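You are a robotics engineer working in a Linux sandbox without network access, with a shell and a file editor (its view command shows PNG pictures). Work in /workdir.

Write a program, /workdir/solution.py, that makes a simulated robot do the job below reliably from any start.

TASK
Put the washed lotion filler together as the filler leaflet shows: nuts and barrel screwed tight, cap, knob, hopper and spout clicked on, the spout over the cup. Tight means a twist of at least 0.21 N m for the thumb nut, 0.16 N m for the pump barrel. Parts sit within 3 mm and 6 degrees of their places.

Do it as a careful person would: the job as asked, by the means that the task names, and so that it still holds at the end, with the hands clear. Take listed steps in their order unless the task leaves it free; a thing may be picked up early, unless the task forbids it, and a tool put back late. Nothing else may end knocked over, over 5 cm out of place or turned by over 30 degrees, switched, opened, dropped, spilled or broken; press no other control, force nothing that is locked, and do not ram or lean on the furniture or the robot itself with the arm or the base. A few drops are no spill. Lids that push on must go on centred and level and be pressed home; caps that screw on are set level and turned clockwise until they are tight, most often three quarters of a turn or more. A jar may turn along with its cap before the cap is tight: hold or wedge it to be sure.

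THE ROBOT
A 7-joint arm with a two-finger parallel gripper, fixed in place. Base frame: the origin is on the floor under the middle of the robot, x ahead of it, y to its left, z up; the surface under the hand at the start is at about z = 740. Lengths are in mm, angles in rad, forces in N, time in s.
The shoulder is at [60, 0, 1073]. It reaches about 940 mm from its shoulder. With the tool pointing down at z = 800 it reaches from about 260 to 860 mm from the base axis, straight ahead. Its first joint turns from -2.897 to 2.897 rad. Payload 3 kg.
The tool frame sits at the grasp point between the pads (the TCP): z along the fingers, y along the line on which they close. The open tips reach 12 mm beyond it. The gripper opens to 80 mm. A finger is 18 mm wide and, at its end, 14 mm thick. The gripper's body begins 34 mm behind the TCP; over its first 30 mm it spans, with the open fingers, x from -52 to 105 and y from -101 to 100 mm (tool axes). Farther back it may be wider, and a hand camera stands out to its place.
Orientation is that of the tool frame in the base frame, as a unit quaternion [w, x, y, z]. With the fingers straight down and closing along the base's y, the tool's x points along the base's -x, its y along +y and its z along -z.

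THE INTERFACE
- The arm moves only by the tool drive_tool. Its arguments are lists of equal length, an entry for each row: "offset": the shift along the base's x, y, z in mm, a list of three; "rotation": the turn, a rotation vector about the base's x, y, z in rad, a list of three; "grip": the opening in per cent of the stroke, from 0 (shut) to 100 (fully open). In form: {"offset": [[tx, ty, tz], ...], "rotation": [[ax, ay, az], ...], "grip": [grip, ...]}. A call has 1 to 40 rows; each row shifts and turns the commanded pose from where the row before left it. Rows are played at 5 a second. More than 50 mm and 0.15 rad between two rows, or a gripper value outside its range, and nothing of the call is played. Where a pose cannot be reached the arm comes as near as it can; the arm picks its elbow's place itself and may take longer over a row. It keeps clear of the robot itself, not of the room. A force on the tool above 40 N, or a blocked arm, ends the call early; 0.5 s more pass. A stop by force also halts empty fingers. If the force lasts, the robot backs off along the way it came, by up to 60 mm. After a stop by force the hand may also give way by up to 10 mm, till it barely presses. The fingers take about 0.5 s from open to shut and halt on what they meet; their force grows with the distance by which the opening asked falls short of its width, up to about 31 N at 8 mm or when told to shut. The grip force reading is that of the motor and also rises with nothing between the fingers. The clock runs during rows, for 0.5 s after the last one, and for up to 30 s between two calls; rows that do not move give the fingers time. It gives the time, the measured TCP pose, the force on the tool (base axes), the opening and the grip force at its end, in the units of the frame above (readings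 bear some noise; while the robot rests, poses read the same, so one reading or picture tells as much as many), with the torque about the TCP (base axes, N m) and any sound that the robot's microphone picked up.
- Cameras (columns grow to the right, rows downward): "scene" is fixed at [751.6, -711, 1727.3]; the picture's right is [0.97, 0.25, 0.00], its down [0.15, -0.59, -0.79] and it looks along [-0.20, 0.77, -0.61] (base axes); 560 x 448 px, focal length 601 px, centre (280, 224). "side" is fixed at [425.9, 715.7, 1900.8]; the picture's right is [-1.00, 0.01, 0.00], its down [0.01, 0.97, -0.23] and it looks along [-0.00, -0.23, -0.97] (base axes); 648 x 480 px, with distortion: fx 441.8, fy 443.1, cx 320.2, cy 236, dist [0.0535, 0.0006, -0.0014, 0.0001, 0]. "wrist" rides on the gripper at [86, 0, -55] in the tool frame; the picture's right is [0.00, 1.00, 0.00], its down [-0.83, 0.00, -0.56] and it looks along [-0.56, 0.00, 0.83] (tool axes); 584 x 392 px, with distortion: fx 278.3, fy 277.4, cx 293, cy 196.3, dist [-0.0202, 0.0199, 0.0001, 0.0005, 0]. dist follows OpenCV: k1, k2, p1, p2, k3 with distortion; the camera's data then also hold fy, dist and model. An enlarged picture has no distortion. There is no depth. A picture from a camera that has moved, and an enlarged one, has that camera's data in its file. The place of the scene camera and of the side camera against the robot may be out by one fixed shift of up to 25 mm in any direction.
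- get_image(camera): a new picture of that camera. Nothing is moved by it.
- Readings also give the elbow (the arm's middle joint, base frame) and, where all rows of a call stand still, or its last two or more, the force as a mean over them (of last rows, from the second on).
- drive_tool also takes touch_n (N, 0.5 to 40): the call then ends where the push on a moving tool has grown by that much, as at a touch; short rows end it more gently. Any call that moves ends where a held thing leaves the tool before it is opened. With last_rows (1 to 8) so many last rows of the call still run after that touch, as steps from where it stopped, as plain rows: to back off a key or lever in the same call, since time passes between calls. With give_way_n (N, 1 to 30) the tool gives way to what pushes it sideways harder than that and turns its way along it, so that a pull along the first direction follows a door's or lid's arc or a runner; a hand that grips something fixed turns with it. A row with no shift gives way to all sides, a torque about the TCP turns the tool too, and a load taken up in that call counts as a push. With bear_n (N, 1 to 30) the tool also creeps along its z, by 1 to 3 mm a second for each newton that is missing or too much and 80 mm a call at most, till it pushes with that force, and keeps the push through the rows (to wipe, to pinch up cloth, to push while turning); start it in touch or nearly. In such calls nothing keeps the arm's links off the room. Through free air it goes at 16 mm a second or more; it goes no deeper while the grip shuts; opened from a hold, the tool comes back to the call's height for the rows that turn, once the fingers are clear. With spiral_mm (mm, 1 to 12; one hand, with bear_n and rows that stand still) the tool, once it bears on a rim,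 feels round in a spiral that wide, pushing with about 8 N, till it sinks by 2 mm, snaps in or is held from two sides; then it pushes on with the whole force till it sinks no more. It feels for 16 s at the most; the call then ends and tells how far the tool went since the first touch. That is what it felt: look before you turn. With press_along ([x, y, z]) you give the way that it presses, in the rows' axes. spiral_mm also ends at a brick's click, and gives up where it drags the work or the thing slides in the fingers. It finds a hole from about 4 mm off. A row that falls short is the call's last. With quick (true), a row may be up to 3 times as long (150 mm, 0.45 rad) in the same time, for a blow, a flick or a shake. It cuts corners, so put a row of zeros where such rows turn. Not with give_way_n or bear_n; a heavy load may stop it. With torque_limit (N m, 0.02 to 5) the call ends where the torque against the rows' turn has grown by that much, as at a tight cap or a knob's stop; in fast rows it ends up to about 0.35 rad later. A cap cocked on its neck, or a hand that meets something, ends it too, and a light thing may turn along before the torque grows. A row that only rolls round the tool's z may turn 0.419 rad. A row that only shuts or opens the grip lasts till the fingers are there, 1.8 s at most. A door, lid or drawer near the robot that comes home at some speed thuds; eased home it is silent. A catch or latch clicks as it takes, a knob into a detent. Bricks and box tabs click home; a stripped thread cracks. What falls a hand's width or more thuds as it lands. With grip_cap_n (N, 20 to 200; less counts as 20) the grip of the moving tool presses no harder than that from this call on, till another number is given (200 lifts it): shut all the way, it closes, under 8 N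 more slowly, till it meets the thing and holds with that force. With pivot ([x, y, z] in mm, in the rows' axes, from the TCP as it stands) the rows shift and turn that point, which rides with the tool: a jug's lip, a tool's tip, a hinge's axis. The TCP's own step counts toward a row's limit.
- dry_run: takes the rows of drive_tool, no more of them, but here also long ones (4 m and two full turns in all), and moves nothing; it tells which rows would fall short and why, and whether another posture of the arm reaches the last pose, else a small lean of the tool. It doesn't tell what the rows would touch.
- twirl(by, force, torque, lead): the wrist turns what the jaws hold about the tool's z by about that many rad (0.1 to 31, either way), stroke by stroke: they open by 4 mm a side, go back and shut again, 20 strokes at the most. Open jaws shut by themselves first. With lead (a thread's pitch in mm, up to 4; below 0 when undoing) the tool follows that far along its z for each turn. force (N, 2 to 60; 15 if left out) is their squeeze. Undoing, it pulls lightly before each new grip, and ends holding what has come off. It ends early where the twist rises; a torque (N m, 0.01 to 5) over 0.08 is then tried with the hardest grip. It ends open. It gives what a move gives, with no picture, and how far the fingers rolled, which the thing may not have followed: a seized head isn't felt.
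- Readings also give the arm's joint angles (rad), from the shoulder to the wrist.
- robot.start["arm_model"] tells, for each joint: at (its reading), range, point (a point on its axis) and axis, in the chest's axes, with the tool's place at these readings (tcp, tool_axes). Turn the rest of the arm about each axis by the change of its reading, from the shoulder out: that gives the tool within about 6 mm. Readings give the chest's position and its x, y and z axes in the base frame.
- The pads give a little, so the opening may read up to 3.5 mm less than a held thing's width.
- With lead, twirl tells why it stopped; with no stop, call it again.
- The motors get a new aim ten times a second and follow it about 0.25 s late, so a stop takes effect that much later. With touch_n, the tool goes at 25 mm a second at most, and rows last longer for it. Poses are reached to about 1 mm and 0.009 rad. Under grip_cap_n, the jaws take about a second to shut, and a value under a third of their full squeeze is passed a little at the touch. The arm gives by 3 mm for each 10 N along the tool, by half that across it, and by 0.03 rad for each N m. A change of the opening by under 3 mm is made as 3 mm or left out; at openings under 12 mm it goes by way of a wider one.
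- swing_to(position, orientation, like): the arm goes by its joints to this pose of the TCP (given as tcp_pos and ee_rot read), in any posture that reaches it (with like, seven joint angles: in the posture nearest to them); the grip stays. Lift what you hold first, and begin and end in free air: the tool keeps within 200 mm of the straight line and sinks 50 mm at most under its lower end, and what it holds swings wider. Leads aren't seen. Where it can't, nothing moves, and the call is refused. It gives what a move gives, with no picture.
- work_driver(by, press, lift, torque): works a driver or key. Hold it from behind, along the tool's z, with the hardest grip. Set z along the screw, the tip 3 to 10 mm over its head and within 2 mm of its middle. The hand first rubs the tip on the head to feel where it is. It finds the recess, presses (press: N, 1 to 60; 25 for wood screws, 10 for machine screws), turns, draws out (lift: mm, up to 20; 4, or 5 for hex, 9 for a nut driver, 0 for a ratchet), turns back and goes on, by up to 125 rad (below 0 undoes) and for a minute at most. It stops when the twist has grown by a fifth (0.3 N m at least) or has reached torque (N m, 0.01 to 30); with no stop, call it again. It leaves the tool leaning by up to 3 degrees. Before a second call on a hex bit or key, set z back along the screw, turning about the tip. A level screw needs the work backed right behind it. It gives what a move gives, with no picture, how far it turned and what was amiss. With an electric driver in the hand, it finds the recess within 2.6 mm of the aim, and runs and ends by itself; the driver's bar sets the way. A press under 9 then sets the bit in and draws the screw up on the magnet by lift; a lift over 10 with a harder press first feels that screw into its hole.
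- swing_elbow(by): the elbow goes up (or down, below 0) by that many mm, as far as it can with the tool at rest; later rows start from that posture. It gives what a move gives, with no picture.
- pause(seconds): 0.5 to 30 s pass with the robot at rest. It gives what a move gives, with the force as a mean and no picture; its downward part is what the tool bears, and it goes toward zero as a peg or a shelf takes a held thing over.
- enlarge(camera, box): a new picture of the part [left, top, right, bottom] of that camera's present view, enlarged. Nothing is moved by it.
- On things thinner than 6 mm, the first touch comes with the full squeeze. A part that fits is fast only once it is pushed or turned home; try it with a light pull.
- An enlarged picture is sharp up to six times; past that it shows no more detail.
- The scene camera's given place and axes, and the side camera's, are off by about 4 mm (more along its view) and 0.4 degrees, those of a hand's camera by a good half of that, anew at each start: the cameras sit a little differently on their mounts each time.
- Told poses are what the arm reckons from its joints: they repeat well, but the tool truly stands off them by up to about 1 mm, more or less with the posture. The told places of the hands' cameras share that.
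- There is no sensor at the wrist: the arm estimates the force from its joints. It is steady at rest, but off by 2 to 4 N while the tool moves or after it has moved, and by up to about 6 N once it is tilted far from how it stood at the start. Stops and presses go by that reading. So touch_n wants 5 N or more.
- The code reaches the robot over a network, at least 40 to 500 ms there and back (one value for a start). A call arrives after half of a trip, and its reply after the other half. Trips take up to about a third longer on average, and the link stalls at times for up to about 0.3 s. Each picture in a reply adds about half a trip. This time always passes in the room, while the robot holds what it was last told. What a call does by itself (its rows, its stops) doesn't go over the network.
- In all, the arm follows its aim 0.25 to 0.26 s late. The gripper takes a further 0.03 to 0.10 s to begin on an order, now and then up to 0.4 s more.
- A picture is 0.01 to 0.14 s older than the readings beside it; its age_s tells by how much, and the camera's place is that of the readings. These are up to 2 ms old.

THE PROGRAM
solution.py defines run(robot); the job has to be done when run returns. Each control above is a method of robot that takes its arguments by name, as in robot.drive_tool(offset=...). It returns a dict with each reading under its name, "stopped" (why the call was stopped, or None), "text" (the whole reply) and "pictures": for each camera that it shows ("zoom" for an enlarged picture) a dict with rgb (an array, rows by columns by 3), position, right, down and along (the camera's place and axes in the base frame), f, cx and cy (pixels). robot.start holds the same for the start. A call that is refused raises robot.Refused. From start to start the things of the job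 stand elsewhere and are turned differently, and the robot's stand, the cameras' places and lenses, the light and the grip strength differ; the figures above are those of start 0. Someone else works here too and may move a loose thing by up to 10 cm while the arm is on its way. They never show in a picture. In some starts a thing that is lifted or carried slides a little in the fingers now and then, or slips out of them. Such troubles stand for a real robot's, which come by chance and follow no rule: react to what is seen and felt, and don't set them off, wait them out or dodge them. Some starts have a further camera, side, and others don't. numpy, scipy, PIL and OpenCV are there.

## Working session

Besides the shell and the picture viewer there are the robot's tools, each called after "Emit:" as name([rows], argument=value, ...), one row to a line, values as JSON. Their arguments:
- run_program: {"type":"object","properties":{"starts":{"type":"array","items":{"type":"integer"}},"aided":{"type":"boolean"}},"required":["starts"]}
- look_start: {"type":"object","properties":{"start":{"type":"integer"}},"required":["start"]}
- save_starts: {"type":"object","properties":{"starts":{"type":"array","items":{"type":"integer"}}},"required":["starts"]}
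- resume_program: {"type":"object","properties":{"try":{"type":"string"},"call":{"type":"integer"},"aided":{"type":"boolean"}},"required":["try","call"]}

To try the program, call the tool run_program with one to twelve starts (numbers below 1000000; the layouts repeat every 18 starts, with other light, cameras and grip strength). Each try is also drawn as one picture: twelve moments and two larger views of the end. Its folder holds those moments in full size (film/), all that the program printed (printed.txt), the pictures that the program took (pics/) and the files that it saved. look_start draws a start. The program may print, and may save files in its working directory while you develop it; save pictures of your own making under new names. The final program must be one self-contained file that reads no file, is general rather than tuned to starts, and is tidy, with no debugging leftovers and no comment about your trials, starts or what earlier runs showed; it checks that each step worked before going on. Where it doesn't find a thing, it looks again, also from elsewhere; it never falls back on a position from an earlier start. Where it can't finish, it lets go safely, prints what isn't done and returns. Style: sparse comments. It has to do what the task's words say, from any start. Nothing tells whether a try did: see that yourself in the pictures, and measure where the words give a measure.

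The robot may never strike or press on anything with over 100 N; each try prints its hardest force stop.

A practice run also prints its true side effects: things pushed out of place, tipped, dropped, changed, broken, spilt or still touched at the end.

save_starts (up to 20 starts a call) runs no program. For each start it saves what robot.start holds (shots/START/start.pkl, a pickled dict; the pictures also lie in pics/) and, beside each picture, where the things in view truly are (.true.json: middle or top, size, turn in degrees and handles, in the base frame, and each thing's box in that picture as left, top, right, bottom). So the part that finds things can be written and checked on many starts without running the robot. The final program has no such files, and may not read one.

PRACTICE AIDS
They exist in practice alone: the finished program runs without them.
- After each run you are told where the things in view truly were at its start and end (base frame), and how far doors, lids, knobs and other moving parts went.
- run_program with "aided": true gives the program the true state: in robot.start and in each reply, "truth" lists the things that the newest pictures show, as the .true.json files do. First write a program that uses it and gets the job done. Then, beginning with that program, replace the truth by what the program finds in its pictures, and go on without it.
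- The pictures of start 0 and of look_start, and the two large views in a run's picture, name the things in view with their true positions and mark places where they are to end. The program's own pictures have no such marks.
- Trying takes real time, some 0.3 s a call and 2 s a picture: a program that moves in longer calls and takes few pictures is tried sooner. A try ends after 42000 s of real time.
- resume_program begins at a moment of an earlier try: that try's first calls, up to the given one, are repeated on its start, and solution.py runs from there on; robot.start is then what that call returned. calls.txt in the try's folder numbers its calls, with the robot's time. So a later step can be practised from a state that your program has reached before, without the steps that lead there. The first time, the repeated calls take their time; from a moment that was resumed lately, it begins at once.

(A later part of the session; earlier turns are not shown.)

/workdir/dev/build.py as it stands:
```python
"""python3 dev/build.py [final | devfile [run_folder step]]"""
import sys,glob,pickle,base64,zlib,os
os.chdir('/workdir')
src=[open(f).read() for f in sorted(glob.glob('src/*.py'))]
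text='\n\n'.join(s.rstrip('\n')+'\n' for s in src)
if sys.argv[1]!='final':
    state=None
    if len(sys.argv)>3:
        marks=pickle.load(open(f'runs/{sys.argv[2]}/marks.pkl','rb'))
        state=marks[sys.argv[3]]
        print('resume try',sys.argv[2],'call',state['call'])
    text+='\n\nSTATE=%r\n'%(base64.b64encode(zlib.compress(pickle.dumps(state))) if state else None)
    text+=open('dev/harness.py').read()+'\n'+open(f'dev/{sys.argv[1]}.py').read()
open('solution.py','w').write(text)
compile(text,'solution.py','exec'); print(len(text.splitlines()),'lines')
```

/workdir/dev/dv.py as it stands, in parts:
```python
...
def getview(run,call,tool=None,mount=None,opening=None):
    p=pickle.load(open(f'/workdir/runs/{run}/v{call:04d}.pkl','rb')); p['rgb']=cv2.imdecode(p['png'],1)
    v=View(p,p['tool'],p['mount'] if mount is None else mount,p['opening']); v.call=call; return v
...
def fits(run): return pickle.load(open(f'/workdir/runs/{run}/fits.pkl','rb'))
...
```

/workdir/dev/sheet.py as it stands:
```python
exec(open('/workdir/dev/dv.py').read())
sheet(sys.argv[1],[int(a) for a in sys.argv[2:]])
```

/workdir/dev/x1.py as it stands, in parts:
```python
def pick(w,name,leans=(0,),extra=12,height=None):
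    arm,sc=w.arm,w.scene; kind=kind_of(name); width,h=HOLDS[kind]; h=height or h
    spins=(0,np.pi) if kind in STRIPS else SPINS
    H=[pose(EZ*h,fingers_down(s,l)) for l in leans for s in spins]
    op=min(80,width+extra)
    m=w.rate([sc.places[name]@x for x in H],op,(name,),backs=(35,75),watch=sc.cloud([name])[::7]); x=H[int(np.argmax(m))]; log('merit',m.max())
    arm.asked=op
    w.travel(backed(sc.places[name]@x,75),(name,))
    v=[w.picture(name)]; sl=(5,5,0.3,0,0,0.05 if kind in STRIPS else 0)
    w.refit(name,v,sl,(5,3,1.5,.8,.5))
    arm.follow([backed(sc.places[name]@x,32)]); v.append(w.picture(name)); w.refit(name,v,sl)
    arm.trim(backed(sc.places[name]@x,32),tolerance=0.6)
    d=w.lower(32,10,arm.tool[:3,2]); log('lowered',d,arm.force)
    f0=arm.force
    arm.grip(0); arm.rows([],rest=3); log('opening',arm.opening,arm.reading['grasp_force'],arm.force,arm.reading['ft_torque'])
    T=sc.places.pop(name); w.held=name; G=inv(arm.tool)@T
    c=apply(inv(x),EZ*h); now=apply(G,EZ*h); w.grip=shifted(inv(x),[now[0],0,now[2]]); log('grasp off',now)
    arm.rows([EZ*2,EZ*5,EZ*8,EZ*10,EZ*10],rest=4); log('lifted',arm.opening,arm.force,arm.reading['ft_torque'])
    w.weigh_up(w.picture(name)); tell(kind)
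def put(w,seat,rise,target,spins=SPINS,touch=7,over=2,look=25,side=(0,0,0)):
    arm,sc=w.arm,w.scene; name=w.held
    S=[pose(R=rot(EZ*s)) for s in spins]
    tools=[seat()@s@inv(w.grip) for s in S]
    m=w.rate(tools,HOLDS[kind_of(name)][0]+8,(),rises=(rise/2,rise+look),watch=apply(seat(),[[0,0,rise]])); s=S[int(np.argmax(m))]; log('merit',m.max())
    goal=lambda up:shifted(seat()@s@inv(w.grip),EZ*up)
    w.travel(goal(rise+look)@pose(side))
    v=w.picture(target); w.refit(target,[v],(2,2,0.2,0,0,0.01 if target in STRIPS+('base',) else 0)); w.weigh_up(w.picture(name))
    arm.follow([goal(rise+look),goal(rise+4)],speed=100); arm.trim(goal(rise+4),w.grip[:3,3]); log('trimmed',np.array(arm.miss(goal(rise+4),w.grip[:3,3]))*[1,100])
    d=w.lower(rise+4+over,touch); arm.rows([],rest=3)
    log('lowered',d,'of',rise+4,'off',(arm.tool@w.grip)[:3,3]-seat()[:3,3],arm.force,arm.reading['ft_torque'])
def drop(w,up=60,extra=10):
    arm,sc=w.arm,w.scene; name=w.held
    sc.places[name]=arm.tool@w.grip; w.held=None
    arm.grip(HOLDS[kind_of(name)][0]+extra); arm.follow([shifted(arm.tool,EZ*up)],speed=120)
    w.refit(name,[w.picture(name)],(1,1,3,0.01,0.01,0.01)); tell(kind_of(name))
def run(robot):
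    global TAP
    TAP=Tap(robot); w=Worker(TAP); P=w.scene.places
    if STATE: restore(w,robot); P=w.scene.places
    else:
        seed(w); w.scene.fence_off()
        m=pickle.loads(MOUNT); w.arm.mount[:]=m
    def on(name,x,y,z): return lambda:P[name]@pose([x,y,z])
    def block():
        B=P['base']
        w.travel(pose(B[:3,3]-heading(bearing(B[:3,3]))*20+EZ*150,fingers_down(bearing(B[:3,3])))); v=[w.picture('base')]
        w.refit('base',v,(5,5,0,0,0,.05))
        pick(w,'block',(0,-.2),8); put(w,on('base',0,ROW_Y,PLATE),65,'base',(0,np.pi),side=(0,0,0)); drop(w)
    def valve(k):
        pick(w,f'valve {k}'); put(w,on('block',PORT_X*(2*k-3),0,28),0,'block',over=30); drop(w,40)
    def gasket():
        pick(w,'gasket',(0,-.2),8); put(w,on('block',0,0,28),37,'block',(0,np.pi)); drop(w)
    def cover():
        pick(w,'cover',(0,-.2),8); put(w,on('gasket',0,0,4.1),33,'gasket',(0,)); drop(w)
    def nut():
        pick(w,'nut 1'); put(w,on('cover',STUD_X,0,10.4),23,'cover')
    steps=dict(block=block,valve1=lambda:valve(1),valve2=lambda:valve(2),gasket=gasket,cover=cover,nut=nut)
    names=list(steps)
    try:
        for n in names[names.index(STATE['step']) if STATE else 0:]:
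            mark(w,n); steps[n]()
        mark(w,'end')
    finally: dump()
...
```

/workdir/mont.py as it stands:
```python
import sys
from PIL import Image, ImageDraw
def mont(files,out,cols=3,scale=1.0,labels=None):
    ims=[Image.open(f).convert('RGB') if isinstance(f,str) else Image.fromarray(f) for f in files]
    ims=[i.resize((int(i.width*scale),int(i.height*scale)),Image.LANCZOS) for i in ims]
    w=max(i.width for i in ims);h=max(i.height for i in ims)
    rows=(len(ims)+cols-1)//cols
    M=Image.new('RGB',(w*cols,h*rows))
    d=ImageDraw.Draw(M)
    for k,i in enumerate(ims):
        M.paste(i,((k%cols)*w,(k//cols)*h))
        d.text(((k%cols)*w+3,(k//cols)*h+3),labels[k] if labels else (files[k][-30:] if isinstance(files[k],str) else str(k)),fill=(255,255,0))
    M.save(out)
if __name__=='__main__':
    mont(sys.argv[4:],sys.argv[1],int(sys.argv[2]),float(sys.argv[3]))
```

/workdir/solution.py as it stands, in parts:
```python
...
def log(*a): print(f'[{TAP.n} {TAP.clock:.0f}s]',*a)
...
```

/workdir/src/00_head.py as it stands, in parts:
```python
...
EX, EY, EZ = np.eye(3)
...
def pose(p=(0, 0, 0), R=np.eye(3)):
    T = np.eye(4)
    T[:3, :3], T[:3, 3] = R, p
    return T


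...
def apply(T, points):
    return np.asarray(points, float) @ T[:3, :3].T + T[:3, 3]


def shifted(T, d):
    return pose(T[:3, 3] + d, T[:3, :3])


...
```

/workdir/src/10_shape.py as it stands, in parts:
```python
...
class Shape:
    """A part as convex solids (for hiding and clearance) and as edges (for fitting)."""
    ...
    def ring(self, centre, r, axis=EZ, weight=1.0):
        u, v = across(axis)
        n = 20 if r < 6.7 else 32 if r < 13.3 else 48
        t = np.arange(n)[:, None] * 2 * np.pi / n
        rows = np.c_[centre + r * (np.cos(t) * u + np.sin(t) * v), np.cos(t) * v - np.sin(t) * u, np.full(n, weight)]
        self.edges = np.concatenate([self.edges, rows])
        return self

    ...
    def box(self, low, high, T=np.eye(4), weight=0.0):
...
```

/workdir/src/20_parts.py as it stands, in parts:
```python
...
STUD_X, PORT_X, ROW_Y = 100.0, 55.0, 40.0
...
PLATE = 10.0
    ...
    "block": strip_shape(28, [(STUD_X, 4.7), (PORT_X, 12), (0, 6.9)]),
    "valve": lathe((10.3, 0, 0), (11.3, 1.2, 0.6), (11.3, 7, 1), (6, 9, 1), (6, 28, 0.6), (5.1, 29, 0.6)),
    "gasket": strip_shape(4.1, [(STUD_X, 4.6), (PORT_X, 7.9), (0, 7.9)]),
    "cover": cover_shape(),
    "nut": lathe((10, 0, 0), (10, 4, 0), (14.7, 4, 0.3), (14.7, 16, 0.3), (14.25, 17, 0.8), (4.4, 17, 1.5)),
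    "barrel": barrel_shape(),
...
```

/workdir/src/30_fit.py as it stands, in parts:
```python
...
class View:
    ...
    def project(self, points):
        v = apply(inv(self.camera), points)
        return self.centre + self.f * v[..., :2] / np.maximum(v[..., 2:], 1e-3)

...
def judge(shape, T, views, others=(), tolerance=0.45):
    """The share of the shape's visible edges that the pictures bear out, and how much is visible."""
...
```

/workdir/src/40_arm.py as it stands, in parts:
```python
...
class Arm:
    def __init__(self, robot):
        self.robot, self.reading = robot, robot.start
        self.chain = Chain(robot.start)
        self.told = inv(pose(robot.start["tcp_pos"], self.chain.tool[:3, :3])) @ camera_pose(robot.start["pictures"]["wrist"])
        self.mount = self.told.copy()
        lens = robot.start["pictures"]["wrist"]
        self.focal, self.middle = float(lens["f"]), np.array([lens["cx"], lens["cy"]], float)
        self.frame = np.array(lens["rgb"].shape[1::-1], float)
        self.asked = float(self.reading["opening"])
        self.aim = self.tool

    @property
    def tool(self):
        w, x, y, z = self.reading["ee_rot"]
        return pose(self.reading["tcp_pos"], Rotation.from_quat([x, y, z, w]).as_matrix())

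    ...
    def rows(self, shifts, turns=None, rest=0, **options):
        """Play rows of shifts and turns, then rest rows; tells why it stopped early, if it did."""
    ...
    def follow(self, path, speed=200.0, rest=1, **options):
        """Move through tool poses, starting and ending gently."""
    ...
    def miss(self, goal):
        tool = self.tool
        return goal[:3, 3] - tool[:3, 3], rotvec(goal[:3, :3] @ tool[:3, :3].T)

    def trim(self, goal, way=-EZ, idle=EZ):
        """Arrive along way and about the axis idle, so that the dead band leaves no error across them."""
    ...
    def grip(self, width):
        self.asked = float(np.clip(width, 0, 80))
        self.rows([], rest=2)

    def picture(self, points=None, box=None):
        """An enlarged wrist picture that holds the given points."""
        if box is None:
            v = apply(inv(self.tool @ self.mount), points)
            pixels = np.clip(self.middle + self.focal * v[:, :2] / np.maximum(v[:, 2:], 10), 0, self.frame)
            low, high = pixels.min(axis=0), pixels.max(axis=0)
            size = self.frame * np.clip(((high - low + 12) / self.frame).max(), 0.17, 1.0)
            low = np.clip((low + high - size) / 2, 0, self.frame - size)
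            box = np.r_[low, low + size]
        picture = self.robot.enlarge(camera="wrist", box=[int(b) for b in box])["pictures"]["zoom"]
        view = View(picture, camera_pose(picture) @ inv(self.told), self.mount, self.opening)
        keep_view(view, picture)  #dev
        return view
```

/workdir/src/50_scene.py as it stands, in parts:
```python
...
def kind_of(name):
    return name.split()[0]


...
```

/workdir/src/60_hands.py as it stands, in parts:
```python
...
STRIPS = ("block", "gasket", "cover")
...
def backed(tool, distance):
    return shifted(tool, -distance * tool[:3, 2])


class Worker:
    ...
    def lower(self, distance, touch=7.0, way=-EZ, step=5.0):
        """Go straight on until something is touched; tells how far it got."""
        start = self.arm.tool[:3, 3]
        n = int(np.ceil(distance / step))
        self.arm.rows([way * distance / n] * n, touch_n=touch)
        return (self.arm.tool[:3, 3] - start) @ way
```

```bash
cd /workdir && python3 - <<'E'
s=open('src/40_arm.py').read()
s=s.replace('''        self.aim = self.tool
''','''        self.bias = np.zeros(3)
        self.aim = self.tool
''',1)
s=s.replace('''return pose(self.reading["tcp_pos"], Rotation''','''return pose(self.bias + self.reading["tcp_pos"], Rotation''')
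s=s.replace('''        keep_view(view, picture)  #dev
''','''        keep_view(view, picture)  #dev
        drift = view.tool[:3, 3] - self.tool[:3, 3]
        self.bias, self.aim = self.bias + drift, shifted(self.aim, drift)
''')
s=s.replace('''"""An enlarged wrist picture that holds the given points."""''','''"""An enlarged wrist picture that holds the given points. Its camera data also true up the tool's place."""''')
open('src/40_arm.py','w').write(s)
s=open('src/20_parts.py').read()
s=s.replace('(10.3, 0, 0), (11.3, 1.2, 0.6)','(10.3, 0, 0), (11.3, 2, 0.6)').replace('(10, 4, 0), (14.7, 4, 0.3)','(10, 5, 0), (14.7, 5.3, 0.3)')
open('src/20_parts.py','w').write(s)
s=open('dev/x1.py').read()
s=s.replace("arm.trim(backed(sc.places[name]@x,32),tolerance=0.6)","arm.trim(backed(sc.places[name]@x,28),arm.tool[:3,2],sc.places[name][:3,0] if kind in STRIPS else EZ)").replace("d=w.lower(32,10","d=w.lower(28,10")
s=s.replace("""arm.follow([goal(rise+look),goal(rise+4)],speed=100); arm.trim(goal(rise+4),w.grip[:3,3]); log('trimmed',np.array(arm.miss(goal(rise+4),w.grip[:3,3]))*[1,100])""",
"""arm.follow([goal(rise+look),goal(rise+12)],speed=100); arm.trim(goal(rise+4),idle=seat()[:3,0] if kind_of(name) in STRIPS else EZ)""")
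s=s.replace("""def drop(w,up=60,extra=10):""","""    if d<rise+1:
        d=w.lower(rise+4+over-d,14); arm.rows([],rest=3); log('lowered more',d,'off',(arm.tool@w.grip)[:3,3]-seat()[:3,3],arm.force,arm.reading['ft_torque'])
    return seat()@s
def drop(w,T=None,up=60,extra=10):""")
s=s.replace("sc.places[name]=arm.tool@w.grip; w.held=None","sc.places[name]=arm.tool@w.grip if T is None else T; w.held=None")
a=s.index("        pick(w,'block'"); b=s.index("    names=list(steps)")
s=s[:a]+'''        pick(w,'block',(0,-.2),8); drop(w,put(w,on('base',0,ROW_Y,PLATE),65,'base',(0,np.pi),side=(0,45,0)))
    def valve(k):
        pick(w,f'valve {k}'); drop(w,put(w,on('block',PORT_X*(2*k-3),0,12),16,'block'),40)
    def gasket():
        pick(w,'gasket',(0,-.2),8); drop(w,put(w,on('block',0,0,28),37,'block',(0,np.pi),side=(0,45,0)))
    def cover():
        pick(w,'cover',(0,-.2),8); drop(w,put(w,on('gasket',0,0,4.1),33,'gasket',(0,),side=(0,45,0)))
    def nut():
        pick(w,'nut 1'); put(w,on('cover',STUD_X,0,10.4),23,'cover')
    steps=dict(block=block,valve1=lambda:valve(1),valve2=lambda:valve(2),gasket=gasket,cover=cover,nut=nut)
'''+s[b:]
open('dev/x1.py','w').write(s)
E
python3 dev/build.py x1
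cat > dev/p.sh <<'E'
#!/bin/bash
# print a run's log compactly: p.sh run [from-pattern]
sed 's/the force on the tool changed by as much.*/TOUCH/; s/ft_force/F/; s/ft_torque/M/' /workdir/runs/$1/printed.txt | cut -c1-${W:-260} | sed -n "/${2:-.}/,\$p"
E
chmod +x dev/p.sh
```

```text
1005 lines
```

Emit:
run_program(starts=[0], aided=true)

```text
start 0: the program ran to its end; ended at 204 s after 143 calls; force stops 1, the hardest at 40 N; side effects: none; picture: runs/009_start0/film.png
truly, at the start (base frame, mm): filler base middle [361.0, 452.0, 777.0], turned -46.0 degrees; valve block middle [213.0, 739.0, 759.0], turned -45.0 degrees; check valve middle [-35.0, 633.0, 759.0], turned 179.0 degrees; check valve middle [46.0, 601.0, 759.0], turned 134.0 degrees; gasket middle [103.0, 629.0, 755.0], turned -45.0 degrees; port cover middle [158.0, 684.0, 766.0], turned -45.0 degrees; piston middle [576.0, 221.0, 812.0], turned -45.0 degrees; dose collar middle [602.0, 112.0, 753.0], turned -135.0 degrees; drip cup middle [415.0, 220.0, 756.0], turned -117.0 degrees; hopper lid middle [501.0, 309.0, 760.0], turned -5.0 degrees; thumb nut middle [74.0, 553.0, 753.0], turned -45.0 degrees; thumb nut middle [213.0, 385.0, 748.0], turned -146.0 degrees; pump barrel middle [647.0, 292.0, 792.0], turned -45.0 degrees; barrel cap middle [498.0, 143.0, 754.0], turned -45.0 degrees; plunger knob middle [534.0, 97.0, 758.0], turned 118.0 degrees; spout middle [657.0, 210.0, 754.0], turned 82.0 degrees
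truly, at the end (base frame, mm): filler base middle [361.0, 452.0, 777.0], turned -46.0 degrees; valve block middle [390.0, 479.0, 765.0], turned -46.0 degrees; check valve middle [352.0, 518.0, 777.0], turned 135.0 degrees; check valve middle [428.0, 441.0, 777.0], turned 89.0 degrees; gasket middle [390.0, 479.0, 781.0], turned -46.0 degrees; port cover middle [391.0, 479.0, 806.0], turned -46.0 degrees; piston middle [576.0, 221.0, 812.0], turned -45.0 degrees; dose collar middle [602.0, 112.0, 753.0], turned -135.0 degrees; drip cup middle [415.0, 220.0, 756.0], turned -117.0 degrees; hopper lid middle [501.0, 309.0, 760.0], turned -5.0 degrees; thumb nut middle [48.0, 606.0, 753.0], turned -45.0 degrees; thumb nut middle [213.0, 385.0, 748.0], turned -146.0 degrees; pump barrel middle [647.0, 292.0, 792.0], turned -45.0 degrees; barrel cap middle [498.0, 143.0, 754.0], turned -45.0 degrees; plunger knob middle [534.0, 97.0, 758.0], turned 118.0 degrees; spout middle [657.0, 210.0, 754.0], turned 82.0 degrees

[120 172s] merit 0.9988734758712513
[121 176s] travel [ 74. 553. 834.] top 848 room 25.0 miss [0.51 0.45] q [ 0.86  0.52  0.66  2.19 -0.56  0.61 -0.69] [ 1.55  0.4  -0.    2.21 -0.    0.53 -1.07]
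[122 176s]   fit nut 1 [ 73.96 552.71 745.  ] z[  0.   0. 100.] yaw-45.0 moved [-0.04 -0.29 -0.  ] score 0.00 seen 1.00
[124 177s]   fit nut 1 [ 75.7  552.4  744.99] z[  0.   0. 100.] yaw-45.0 moved [ 1.73 -0.31 -0.01] score 0.01 seen 1.00
[125 179s]   trim [-0.23 -0.07 -0.19] [ 0.9  -4.38  0.31]
[126 181s]   trim [0.67 0.13 0.11] [-0.9   4.38  0.31]
[127 182s]   trim [-0.33 -0.37 -0.59] [ 0.9  -4.38 -1.62]
[128 184s] lowered 28.599275800845252 [-0.4 -0.3  1.5]
[130 187s] opening 0.0 18.4 [-0.35 -0.21  1.53] [0.1, -0.14, -0.02]
[130 187s] grasp off [-0.24  0.45 -0.11]
[131 189s] lifted 0.0 [ 0.58 -0.58 -2.5 ] [0.02, 0.08, -0.23]
[132 189s]   in hand nut 1 [-3.58  0.04 -0.12] [ 0.    0.52 -0.  ] score 0.16 seen 0.08
[132 189s]    truth nut [48.0, 606.0, 753.0] [745.0, 762.0] yaw -45.0 tilt 0 
[132 189s]    truth nut [213.0, 385.0, 748.0] [740.0, 757.0] yaw -146.0 tilt 0 
[132 189s] merit 0.6884499927177034
[133 193s] travel [461.32 403.81 854.96] top 826 room 21.0 miss [0.56 0.31] q [ 0.32  0.44  0.46  2.14 -0.33  0.62 -0.81] [ 0.79  0.39  0.    2.15  0.01  0.59 -1.04]
[134 193s]   fit cover [389.83 478.7  783.  ] z[  0.11  -0.15 100.  ] yaw-45.6 moved [-0.8  -0.56  0.  ] score 0.56 seen 0.37
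[135 193s]   in hand nut 1 [-0.31  0.   -0.01] [-0.   -0.01 -0.  ] score 0.13 seen 0.06
[137 196s]   trim [-0.49 -0.2   0.01] [-0.85  2.9   1.31]
[138 198s]   trim [ 0.61 -0.4   0.21] [-0.15 -2.72  2.52]
[139 199s]   trim [-0.19  0.2  -0.79] [-0.15 -2.72  2.52]
[140 200s]    > drive_tool {'touch_n': 7} | ft_force: [-0.4, -0.9, 1.0] ft_torque: [0.08, -0.01, -0.19] opening: 0.0 stops so far: 1, the hardest at 40 N stopped in row 3: the force on the tool passed its limit at 40 N (the readings are from after the stop); the commanded pose is now the measured one
[141 202s] lowered 8.100000000000023 of 27 off [-0.14 -0.29 19.69] [-0.47 -0.91  0.98] [0.08, -0.02, -0.19]
[142 203s]    > drive_tool {'touch_n': 14} | ft_force: [-0.4, -0.5, 0.3] ft_torque: [0.12, -0.32, -0.21] opening: 0.0 stops so far: 1, the hardest at 40 N stopped in row 3: the force on the tool changed by as much as was asked; the commanded pose now lies on the row's line, as far along as the tool got
[143 204s] lowered more 0.0 off [ 0.06 -0.19 19.69] [-0.56 -0.49  0.26] [0.11, -0.31, -0.22]
[143 204s] == mark end
```

```bash
cd /workdir && W=200 dev/p.sh 009_start0 | head -128 | grep -v "truth valve\|merit"
```

```text
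[0 0s] == mark block
[1 3s] travel [348.52 436.37 890.  ] top 936 room 25.0 miss [0.07 0.7 ] q [ 0.69  0.22  0.29  2.32 -0.1   0.61  0.16] [ 0.99  0.21 -0.    2.32 -0.    0.61  0.09]
[2 3s]   fit base [360.39 451.39 740.  ] z[  0.   0. 100.] yaw-45.5 moved [-0.61 -0.61  0.  ] score 0.87 seen 0.93
[3 7s] travel [223.54 728.46 840.5 ] top 863 room 25.0 miss [1.4  0.59] q [1.27 0.85 0.07 1.42 0.17 0.79 1.98] [1.29 0.85 0.05 1.42 0.2  0.78 1.97]
[4 7s]   fit block [212.33 738.54 744.99] z[  0.   0. 100.] yaw-44.9 moved [-0.67 -0.46 -0.01] score 0.99 seen 0.81
[6 9s]   fit block [212.24 738.56 744.99] z[  0.   0. 100.] yaw-44.9 moved [-0.09  0.02 -0.01] score 0.98 seen 0.72
[7 11s]   trim [-0.31 -0.86  0.02] [ 0.1   0.62 -4.24]
[8 12s]   trim [ 0.49  0.94 -0.08] [ 2.6  -0.63  3.69]
[9 14s]   trim [-0.71 -0.66 -0.58] [ 2.6  -0.63  3.69]
[10 16s] lowered 28.776566451868348 [ 0.3 -0.1  1.1]
[12 18s] opening 50.2 31.3 [0.33 0.58 1.18] [-0.08, 0.02, -0.16]
[12 18s] grasp off [ 0.07 -0.35 -0.27]
[13 20s] lifted 50.2 [-0.52 -0.38 -5.35] [0.08, -0.35, -0.05]
[14 20s]   in hand block [ 0.14 -0.15 -0.12] [ 0.03 -0.04 -0.34] score 0.95 seen 0.40
[14 20s]    truth block [213.0, 739.0, 794.0] [780.0, 808.0] yaw -45.0 tilt 0 
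[15 24s] travel [421.35 510.84 861.56] top 834 room 4.3 miss [0.41 0.44] q [0.92 0.51 0.   1.94 0.31 0.69 1.48] [0.88 0.51 0.05 1.95 0.28 0.68 1.5 ]
[16 24s]   fit base [360.24 451.03 740.01] z[  0.   0. 100.] yaw-45.5 moved [-0.15 -0.36  0.01] score 0.87 seen 0.44
[17 24s]   in hand block [ 0.01 -0.01  0.  ] [-0.06  0.08 -0.05] score 0.94 seen 0.40
[19 27s]   trim [-0.25  0.03  0.63] [-0.34 -6.31 -4.31]
[20 29s]   trim [ 0.25  0.33 -0.17] [ 3.71  2.78 -2.09]
[21 30s]   trim [ 0.45 -0.37 -0.37] [ 1.68 -3.06  2.12]
[22 32s]    > drive_tool {'touch_n': 7} | F: [-0.9, -1.2, -3.3] M: [0.06, -0.23, -0.21] opening: 50.0 stopped in row 8: TOUCH
[23 34s] lowered 26.600000000000023 of 69 off [ 0.28  0.24 42.47] [-1.1  -1.03 -3.83] [0.19, -0.22, -0.15]
[25 38s] lowered more 41.80000000000007 off [0.31 0.21 0.67] [-0.74 -1.98  2.92] [0.15, -0.11, -0.08]
[28 41s]   fit block [388.9  479.1  750.97] z[ -0.13   0.1  100.  ] yaw-45.7 moved [0.11 0.05 0.96] score 0.95 seen 0.81
[28 41s]    truth block [390.0, 479.0, 765.0] [751.0, 779.0] yaw -46.0 tilt 0 
[28 41s] == mark valve1
[29 45s] travel [-35. 633. 849.] top 841 room 25.0 miss [0.66 0.27] q [ 1.53  0.58  0.2   1.86 -0.16  0.72  1.58] [ 1.72  0.57 -0.    1.87 -0.    0.71  1.48]
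[30 45s]   fit valve 1 [-35.73 632.45 745.04] z[  0.   0. 100.] yaw179.0 moved [-0.73 -0.55  0.04] score 0.95 seen 1.00
[32 47s]   fit valve 1 [-35.73 632.42 744.85] z[  0.   0. 100.] yaw179.0 moved [-0.   -0.03 -0.19] score 0.94 seen 1.00
[33 49s]   trim [-0.16 -0.15 -0.39] [ 0.24 -1.98  1.84]
[34 51s] lowered 29.101505359796295 [-0.8 -1.   1.7]
[36 53s] opening 10.8 30.7 [-0.92 -0.93  1.64] [-0.08, -0.23, -0.03]
[36 53s] grasp off [-0.58 -0.3  -0.71]
[37 56s] lifted 10.8 [ 0.25 -0.32 -1.22] [0.06, 0.11, -0.17]
[38 56s]   in hand valve 1 [ 0.38 -0.19 -0.06] [0.33 0.17 0.  ] score 0.95 seen 0.61
[39 60s] travel [350.34 518.75 832.12] top 862 room 18.9 miss [1.15 0.52] q [ 1.13  0.5  -0.07  2.06  0.04  0.59  1.57] [ 1.06  0.5  -0.    2.05 -0.01  0.59  1.6 ]
[40 60s]   fit block [389.47 479.1  750.99] z[ -0.13   0.1  100.  ] yaw-45.6 moved [0.57 0.   0.02] score 0.92 seen 0.43
[41 60s]   in hand valve 1 [ 0.01  0.02 -0.01] [ 0.13 -0.01 -0.  ] score 0.95 seen 0.61
[43 63s]   trim [-0.37  0.07 -0.16] [-0.64 -0.09  0.54]
[44 65s]   trim [-0.17 -0.73 -0.86] [-0.64 -0.09  0.54]
[45 66s]   trim [ 0.43  0.47 -1.06] [-0.64 -0.09  0.54]
[46 68s]    > drive_tool {'touch_n': 7} | F: [-0.1, -1.0, 1.4] M: [-0.04, -0.15, -0.16] opening: 10.8 stopped in row 5: TOUCH
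[47 70s] lowered 20.5 of 20 off [ 0.07 -0.46  0.56] [-0.05 -0.88  1.23] [-0.04, -0.16, -0.16]
[50 72s]   fit valve 1 [350.54 518.03 763.39] z[ -0.06   0.06 100.  ] yaw134.4 moved [-0.41 -0.36  0.48] score 0.89 seen 0.38
[50 72s] == mark valve2
[51 75s] travel [ 46. 601. 849.] top 841 room 25.0 miss [0.53 0.74] q [ 1.46  0.48  0.13  2.02 -0.1   0.65  1.68] [ 1.59  0.48 -0.    2.03 -0.    0.64  1.61]
[52 75s]   fit valve 2 [ 45.51 600.3  745.02] z[  0.   0. 100.] yaw134.0 moved [-0.49 -0.7   0.02] score 0.95 seen 1.00
[54 77s]   fit valve 2 [ 45.51 600.31 744.83] z[  0.   0. 100.] yaw134.0 moved [-0.    0.01 -0.2 ] score 0.94 seen 1.00
[55 79s]   trim [-0.75  0.34 -0.62] [-6.    0.05 -1.45]
[56 80s]   trim [-0.05 -0.56 -0.32] [ 1.93 -8.02  2.55]
[57 82s]   trim [ 0.05  0.44 -0.22] [-1.96  4.02  2.55]
[58 84s] lowered 28.2020997795232 [ 0.9 -0.9  0.4]
[60 86s] opening 10.8 31.0 [-0.22  0.01  0.55] [0.1, -0.06, -0.04]
[60 86s] grasp off [0.06 0.64 0.22]
[61 89s] lifted 10.8 [-0.25  0.08 -1.35] [0.0, -0.03, 0.01]
[62 89s]   in hand valve 2 [-0.07 -0.09 -0.4 ] [-0.41  1.35  0.  ] score 0.85 seen 0.64
[63 92s] travel [427.98 439.93 832.89] top 822 room 6.6 miss [0.6  0.52] q [ 1.    0.46 -0.12  2.12  0.07  0.58  1.63] [ 0.88  0.45 -0.    2.13 -0.02  0.57  1.69]
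[64 92s]   fit block [388.73 478.64 751.  ] z[ -0.13   0.1  100.  ] yaw-45.6 moved [-0.75 -0.46  0.01] score 0.93 seen 0.43
[65 92s]   in hand valve 2 [ 0.2  -0.07 -0.15] [-0.22 -0.32  0.  ] score 0.92 seen 0.64
[67 96s]   trim [ 0.17 -0.    0.69] [-2.3   0.35  3.51]
[68 98s]    > drive_tool {'touch_n': 7} | F: [-0.6, -1.4, 1.4] M: [0.14, -0.17, -0.12] opening: 10.8 stopped in row 5: TOUCH
[69 99s] lowered 19.5 of 20 off [-0.21  0.99 -0.19] [-0.52 -1.18  1.23] [0.14, -0.17, -0.13]
[72 102s]   fit valve 2 [427.21 440.16 762.93] z[ -0.12   0.14 100.  ] yaw89.4 moved [ 0.02  0.81 -0.15] score 0.91 seen 0.35
[72 102s] == mark gasket
[73 108s] travel [103. 629. 837.] top 834 room 25.0 miss [0.89 0.95] q [ 0.99  0.67  0.55  1.87 -0.5   0.74 -0.55] [ 1.5   0.57 -0.    1.9  -0.    0.67 -0.85]
[74 108s]   fit gasket [102.53 628.93 752.91] z[  0.   0. 100.] yaw-44.9 moved [-0.47 -0.07 -0.09] score 0.99 seen 0.81
[76 110s]   fit gasket [102.42 628.99 753.02] z[  0.   0. 100.] yaw-44.9 moved [-0.11  0.06  0.1 ] score 0.95 seen 0.81
[77 112s]   trim [-0.05  0.09  0.07] [ 2.17 -5.23  4.85]
[78 114s]   trim [-0.45 -0.31 -0.03] [ 0.32 -4.46  0.38]
[79 115s]   trim [ 0.35  0.19 -0.33] [ 1.85 -0.76  2.23]
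[80 117s] lowered 29.100725661841494 [ 0.2 -1.   1.6]
[82 120s] opening 49.6 31.0 [ 0.33 -0.78  1.02] [0.03, 0.01, -0.26]
[82 120s] grasp off [-0.03 -0.81 -0.57]
[83 122s] lifted 49.6 [-0.37  0.15 -1.72] [-0.08, -0.09, -0.16]
[84 122s]   in hand gasket [ 0.19 -0.2  -0.02] [-0.05 -0.2  -0.19] score 0.93 seen 0.58
[84 122s]    truth gasket [102.0, 628.0, 790.0] [788.0, 792.0] yaw -45.0 tilt 0 
[85 125s] travel [356.22 447.22 849.38] top 825 room 22.3 miss [0.64 0.66] q [ 0.39  0.4   0.57  2.26 -0.4   0.58 -1.09] [ 0.99  0.33 -0.    2.27 -0.01  0.54 -1.35]
[86 125s]   fit block [389.63 479.32 751.  ] z[ -0.13   0.1  100.  ] yaw-45.6 moved [0.91 0.68 0.  ] score 0.98 seen 0.16
[87 125s]   in hand gasket [-0.03 -0.01  0.06] [ 0.06 -0.08 -0.02] score 0.94 seen 0.58
[89 129s]   trim [ 0.35  0.31 -0.11] [-3.38  1.34 -6.34]
[90 130s]   trim [-0.05  0.11 -0.51] [-3.39  1.35  2.58]
[91 133s]    > drive_tool {'touch_n': 7} | F: [-0.5, -1.1, 3.2] M: [-0.13, 0.08, -0.09] opening: 49.6 stopped in row 9: TOUCH
[92 134s] lowered 38.5 of 41 off [ 0.06 -0.08  3.01] [-0.44 -0.91  2.11] [-0.1, 0.04, -0.09]
[95 137s]   fit gasket [390.15 479.24 779.  ] z[ -0.1    0.08 100.  ] yaw-45.7 moved [ 0.56 -0.11  0.  ] score 0.99 seen 0.65
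[95 137s]    truth gasket [390.0, 479.0, 781.0] [779.0, 783.0] yaw -46.0 tilt 0 
[95 137s] == mark cover
[96 141s] travel [158. 684. 839.] top 844 room 25.0 miss [0.84 0.4 ] q [ 0.98  0.81  0.53  1.6  -0.51  0.87 -0.64] [ 1.43  0.72 -0.    1.62 -0.    0.8  -0.93]
[97 141s]   fit cover [157.8  684.11 752.87] z[  0.   0. 100.] yaw-44.9 moved [-0.2   0.11 -0.13] score 0.91 seen 0.86
[99 142s]   fit cover [157.73 684.14 752.76] z[  0.   0. 100.] yaw-44.9 moved [-0.07  0.04 -0.11] score 0.90 seen 0.86
[100 144s]   trim [ 0.24 -0.04  0.32] [1.53 3.7  1.93]
[101 146s]   trim [ 0.24 -0.34 -0.08] [ 3.7  -1.53  0.08]
[102 147s]   trim [-0.16  0.26 -0.18] [-2.29 -5.55  0.08]
[103 149s] lowered 27.996819074350633 [-0.2 -0.3  1.6]
[105 152s] opening 50.0 31.2 [-0.39 -0.44  1.67] [-0.13, -0.17, -0.2]
[105 152s] grasp off [-0.72  0.07  0.49]
[106 154s] lifted 50.0 [ 0.   -1.1  -4.82] [0.06, -0.16, -0.23]
[107 154s]   in hand cover [ 0.1  -0.19  0.23] [ 0.02  0.35 -0.3 ] score 0.87 seen 0.58
[107 154s]    truth cover [158.0, 684.0, 801.0] [788.0, 814.0] yaw -45.0 tilt 0 
[108 158s] travel [358.16 447.33 852.83] top 853 room 25.0 miss [0.34 0.25] q [ 0.38  0.4   0.58  2.25 -0.39  0.58 -1.09] [ 0.98  0.33  0.    2.27  0.    0.54 -1.36]
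[109 158s]   fit gasket [390.18 479.27 779.  ] z[ -0.1    0.08 100.  ] yaw-45.7 moved [0.03 0.03 0.  ] score 1.00 seen 0.09
[110 158s]   in hand cover [0.01 0.01 0.02] [ 0.03  0.06 -0.03] score 0.87 seen 0.58
[112 162s]   trim [-0.37 -0.39  0.35] [ 0.91  0.35 -1.27]
[113 163s]   trim [-0.07  0.31 -0.05] [ 4.59 -1.21 -1.28]
[114 165s]    > drive_tool {'touch_n': 7} | F: [-1.1, -0.1, -0.7] M: [0.04, -0.27, -0.25] opening: 50.0 stopped in row 7: TOUCH
[115 166s] lowered 27.299999999999955 of 37 off [-0.15 -0.06  9.75] [-0.9   0.17 -1.85] [0.06, -0.25, -0.22]
[116 168s]    > drive_tool {'touch_n': 14} | F: [0.6, 0.3, -1.5] M: [-0.05, 0.01, -0.1] opening: 50.0 stopped in row 3: TOUCH
[117 169s] lowered more 0.10000000000002274 off [0.15 0.14 9.65] [ 0.36  0.44 -1.84] [-0.24, -0.19, -0.16]
[120 172s]   fit cover [390.64 479.26 783.  ] z[  0.11  -0.15 100.  ] yaw-45.8 moved [ 0.45 -0.01 -0.1 ] score 0.28 seen 0.83
[120 172s]    truth cover [391.0, 479.0, 806.0] [793.0, 819.0] yaw -46.0 tilt 0 
```

```bash
cd /workdir && python3 dev/sheet.py 009_start0 28 50 72 95 120 134; ls runs/009_start0/film runs/001_start0/pics | head -60
```

```text
runs/001_start0/pics:
000_scene.json
000_scene.png
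000_side.json
000_side.png
000_wrist.json
000_wrist.png
001_zoom.json
001_zoom.png
002_zoom.json
002_zoom.png
003_zoom.json
003_zoom.png
004_zoom.json
004_zoom.png
005_zoom.json
005_zoom.png
006_zoom.json
006_zoom.png

runs/009_start0/film:
00_0s.png
01_18s.png
02_29s.png
03_45s.png
04_62s.png
05_80s.png
06_93s.png
07_115s.png
08_137s.png
09_163s.png
10_182s.png
11_204s.png
```

View /tmp/f.png

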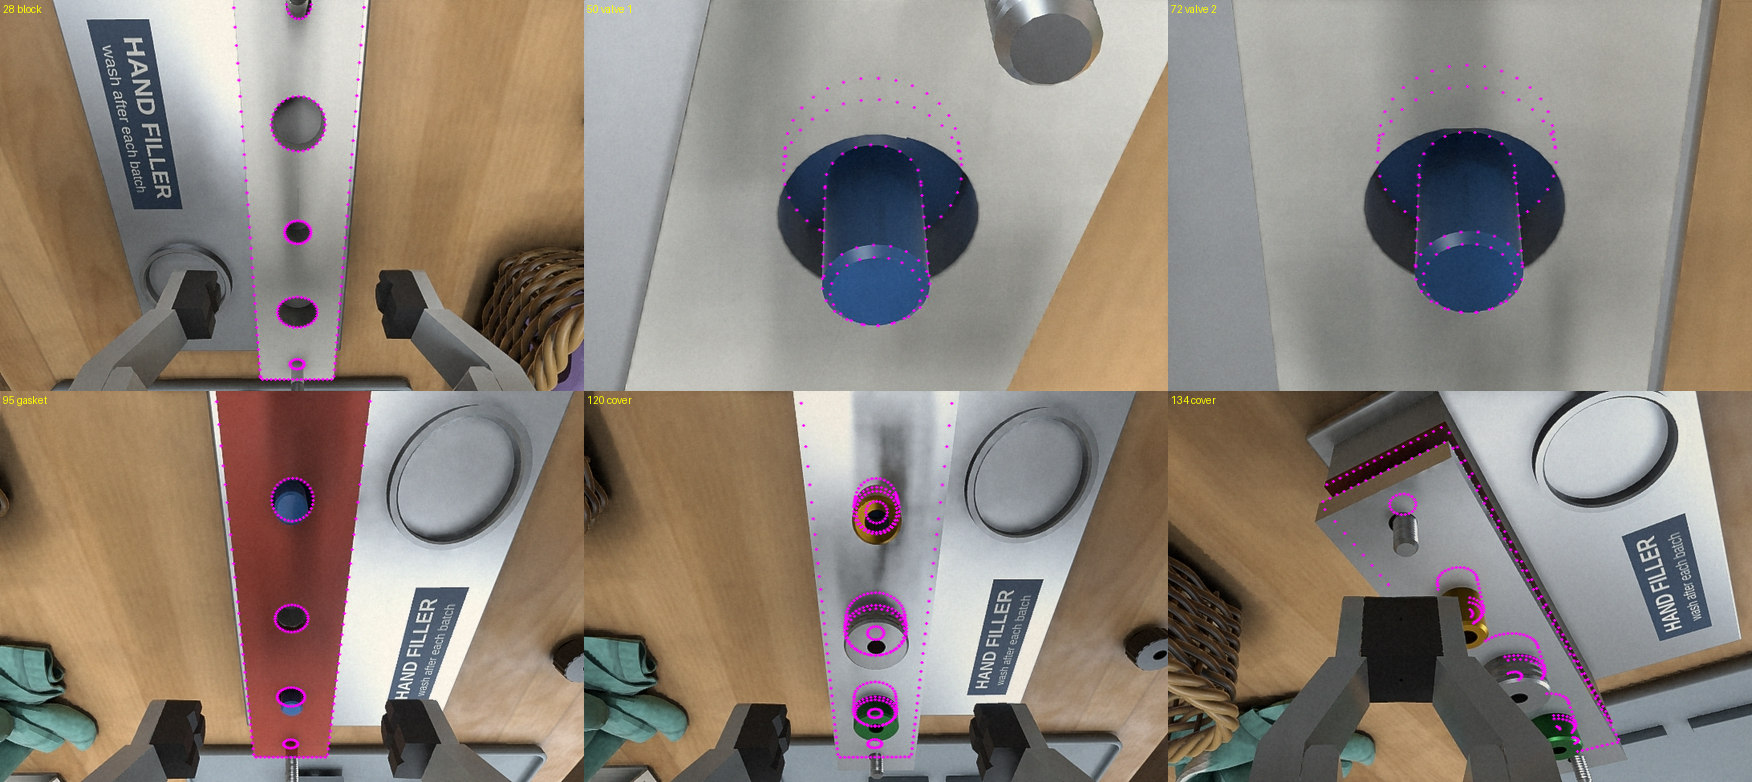

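```bash
cd /workdir && cat > /tmp/a.py <<'E'
exec(open('/workdir/dev/dv.py').read())
run='009_start0'; F=fits(run)
f=[f for f in F if any(v[0]==14 for v in f[3])][-1]; v=getview(run,14); T=f[2]
for z in np.arange(0,27,1.0):
    sc=[]
    for r in (12,11,8,6.9):
        s=Shape().box([-1,-1,-50],[1,1,-49])
        for x in (-55,55): s.ring(np.array([x,0,z]),r)
        sc.append(judge(s,T,[v]).score)
    print(z,np.array(sc))
c=v.project(apply(T,[[55,0,28],[-55,0,28]])); c=c[np.argmin(np.abs(c[:,1]-150))].astype(int)
im=v.rgb[c[1]-75:c[1]+75,c[0]-75:c[0]+75].astype(float); im=np.clip((im-im.min())/(np.ptp(im))*255,0,255).astype(np.uint8)
mont([im],'/tmp/g.png',1,4)
E
python3 /tmp/a.py; ls runs/003_start1/pics runs/004_start0/pics | grep png | tr '\n' ' '; python3 mont.py /tmp/m.png 3 1.0 runs/001_start0/pics/00[1-6]_zoom.png
```

```text
0.0 [0.11 0.1  0.11 0.05]
1.0 [0.11 0.1  0.09 0.06]
2.0 [0.11 0.09 0.09 0.09]
3.0 [0.11 0.1  0.08 0.08]
4.0 [0.12 0.13 0.05 0.08]
5.0 [0.12 0.12 0.07 0.09]
6.0 [0.15 0.12 0.11 0.09]
7.0 [0.15 0.14 0.11 0.13]
8.0 [0.16 0.14 0.13 0.11]
9.0 [0.2  0.14 0.15 0.09]
10.0 [0.28 0.16 0.15 0.1 ]
11.0 [0.37 0.16 0.15 0.08]
12.0 [0.34 0.21 0.13 0.1 ]
13.0 [0.26 0.33 0.12 0.13]
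14.0 [0.2  0.47 0.11 0.2 ]
15.0 [0.17 0.52 0.15 0.26]
16.0 [0.16 0.45 0.25 0.21]
17.0 [0.16 0.38 0.24 0.19]
18.0 [0.16 0.34 0.25 0.16]
19.0 [0.18 0.25 0.27 0.16]
20.0 [0.17 0.22 0.21 0.21]
21.0 [0.2  0.19 0.23 0.25]
22.0 [0.24 0.18 0.28 0.26]
23.0 [0.28 0.18 0.34 0.22]
24.0 [0.32 0.18 0.34 0.27]
25.0 [0.37 0.16 0.28 0.32]
26.0 [0.46 0.14 0.24 0.35]
000_scene.png 000_side.png 000_wrist.png 001_zoom.png 002_zoom.png 003_zoom.png 004_zoom.png 005_zoom.png 006_zoom.png 007_zoom.png 008_zoom.png 009_zoom.png 000_scene.png 000_side.png 000_wrist.png 008_zoom.png 009_zoom.png 011_zoom.png 013_zoom.png 015_zoom.png 016_zoom.png 019_wrist.png 020_zoom.png 022_wrist.png 023_zoom.png 026_wrist.png 027_zoom.png 030_wrist.png 031_zoom.png 033_wrist.png 034_zoom.png 037_wrist.png 038_zoom.png 
```

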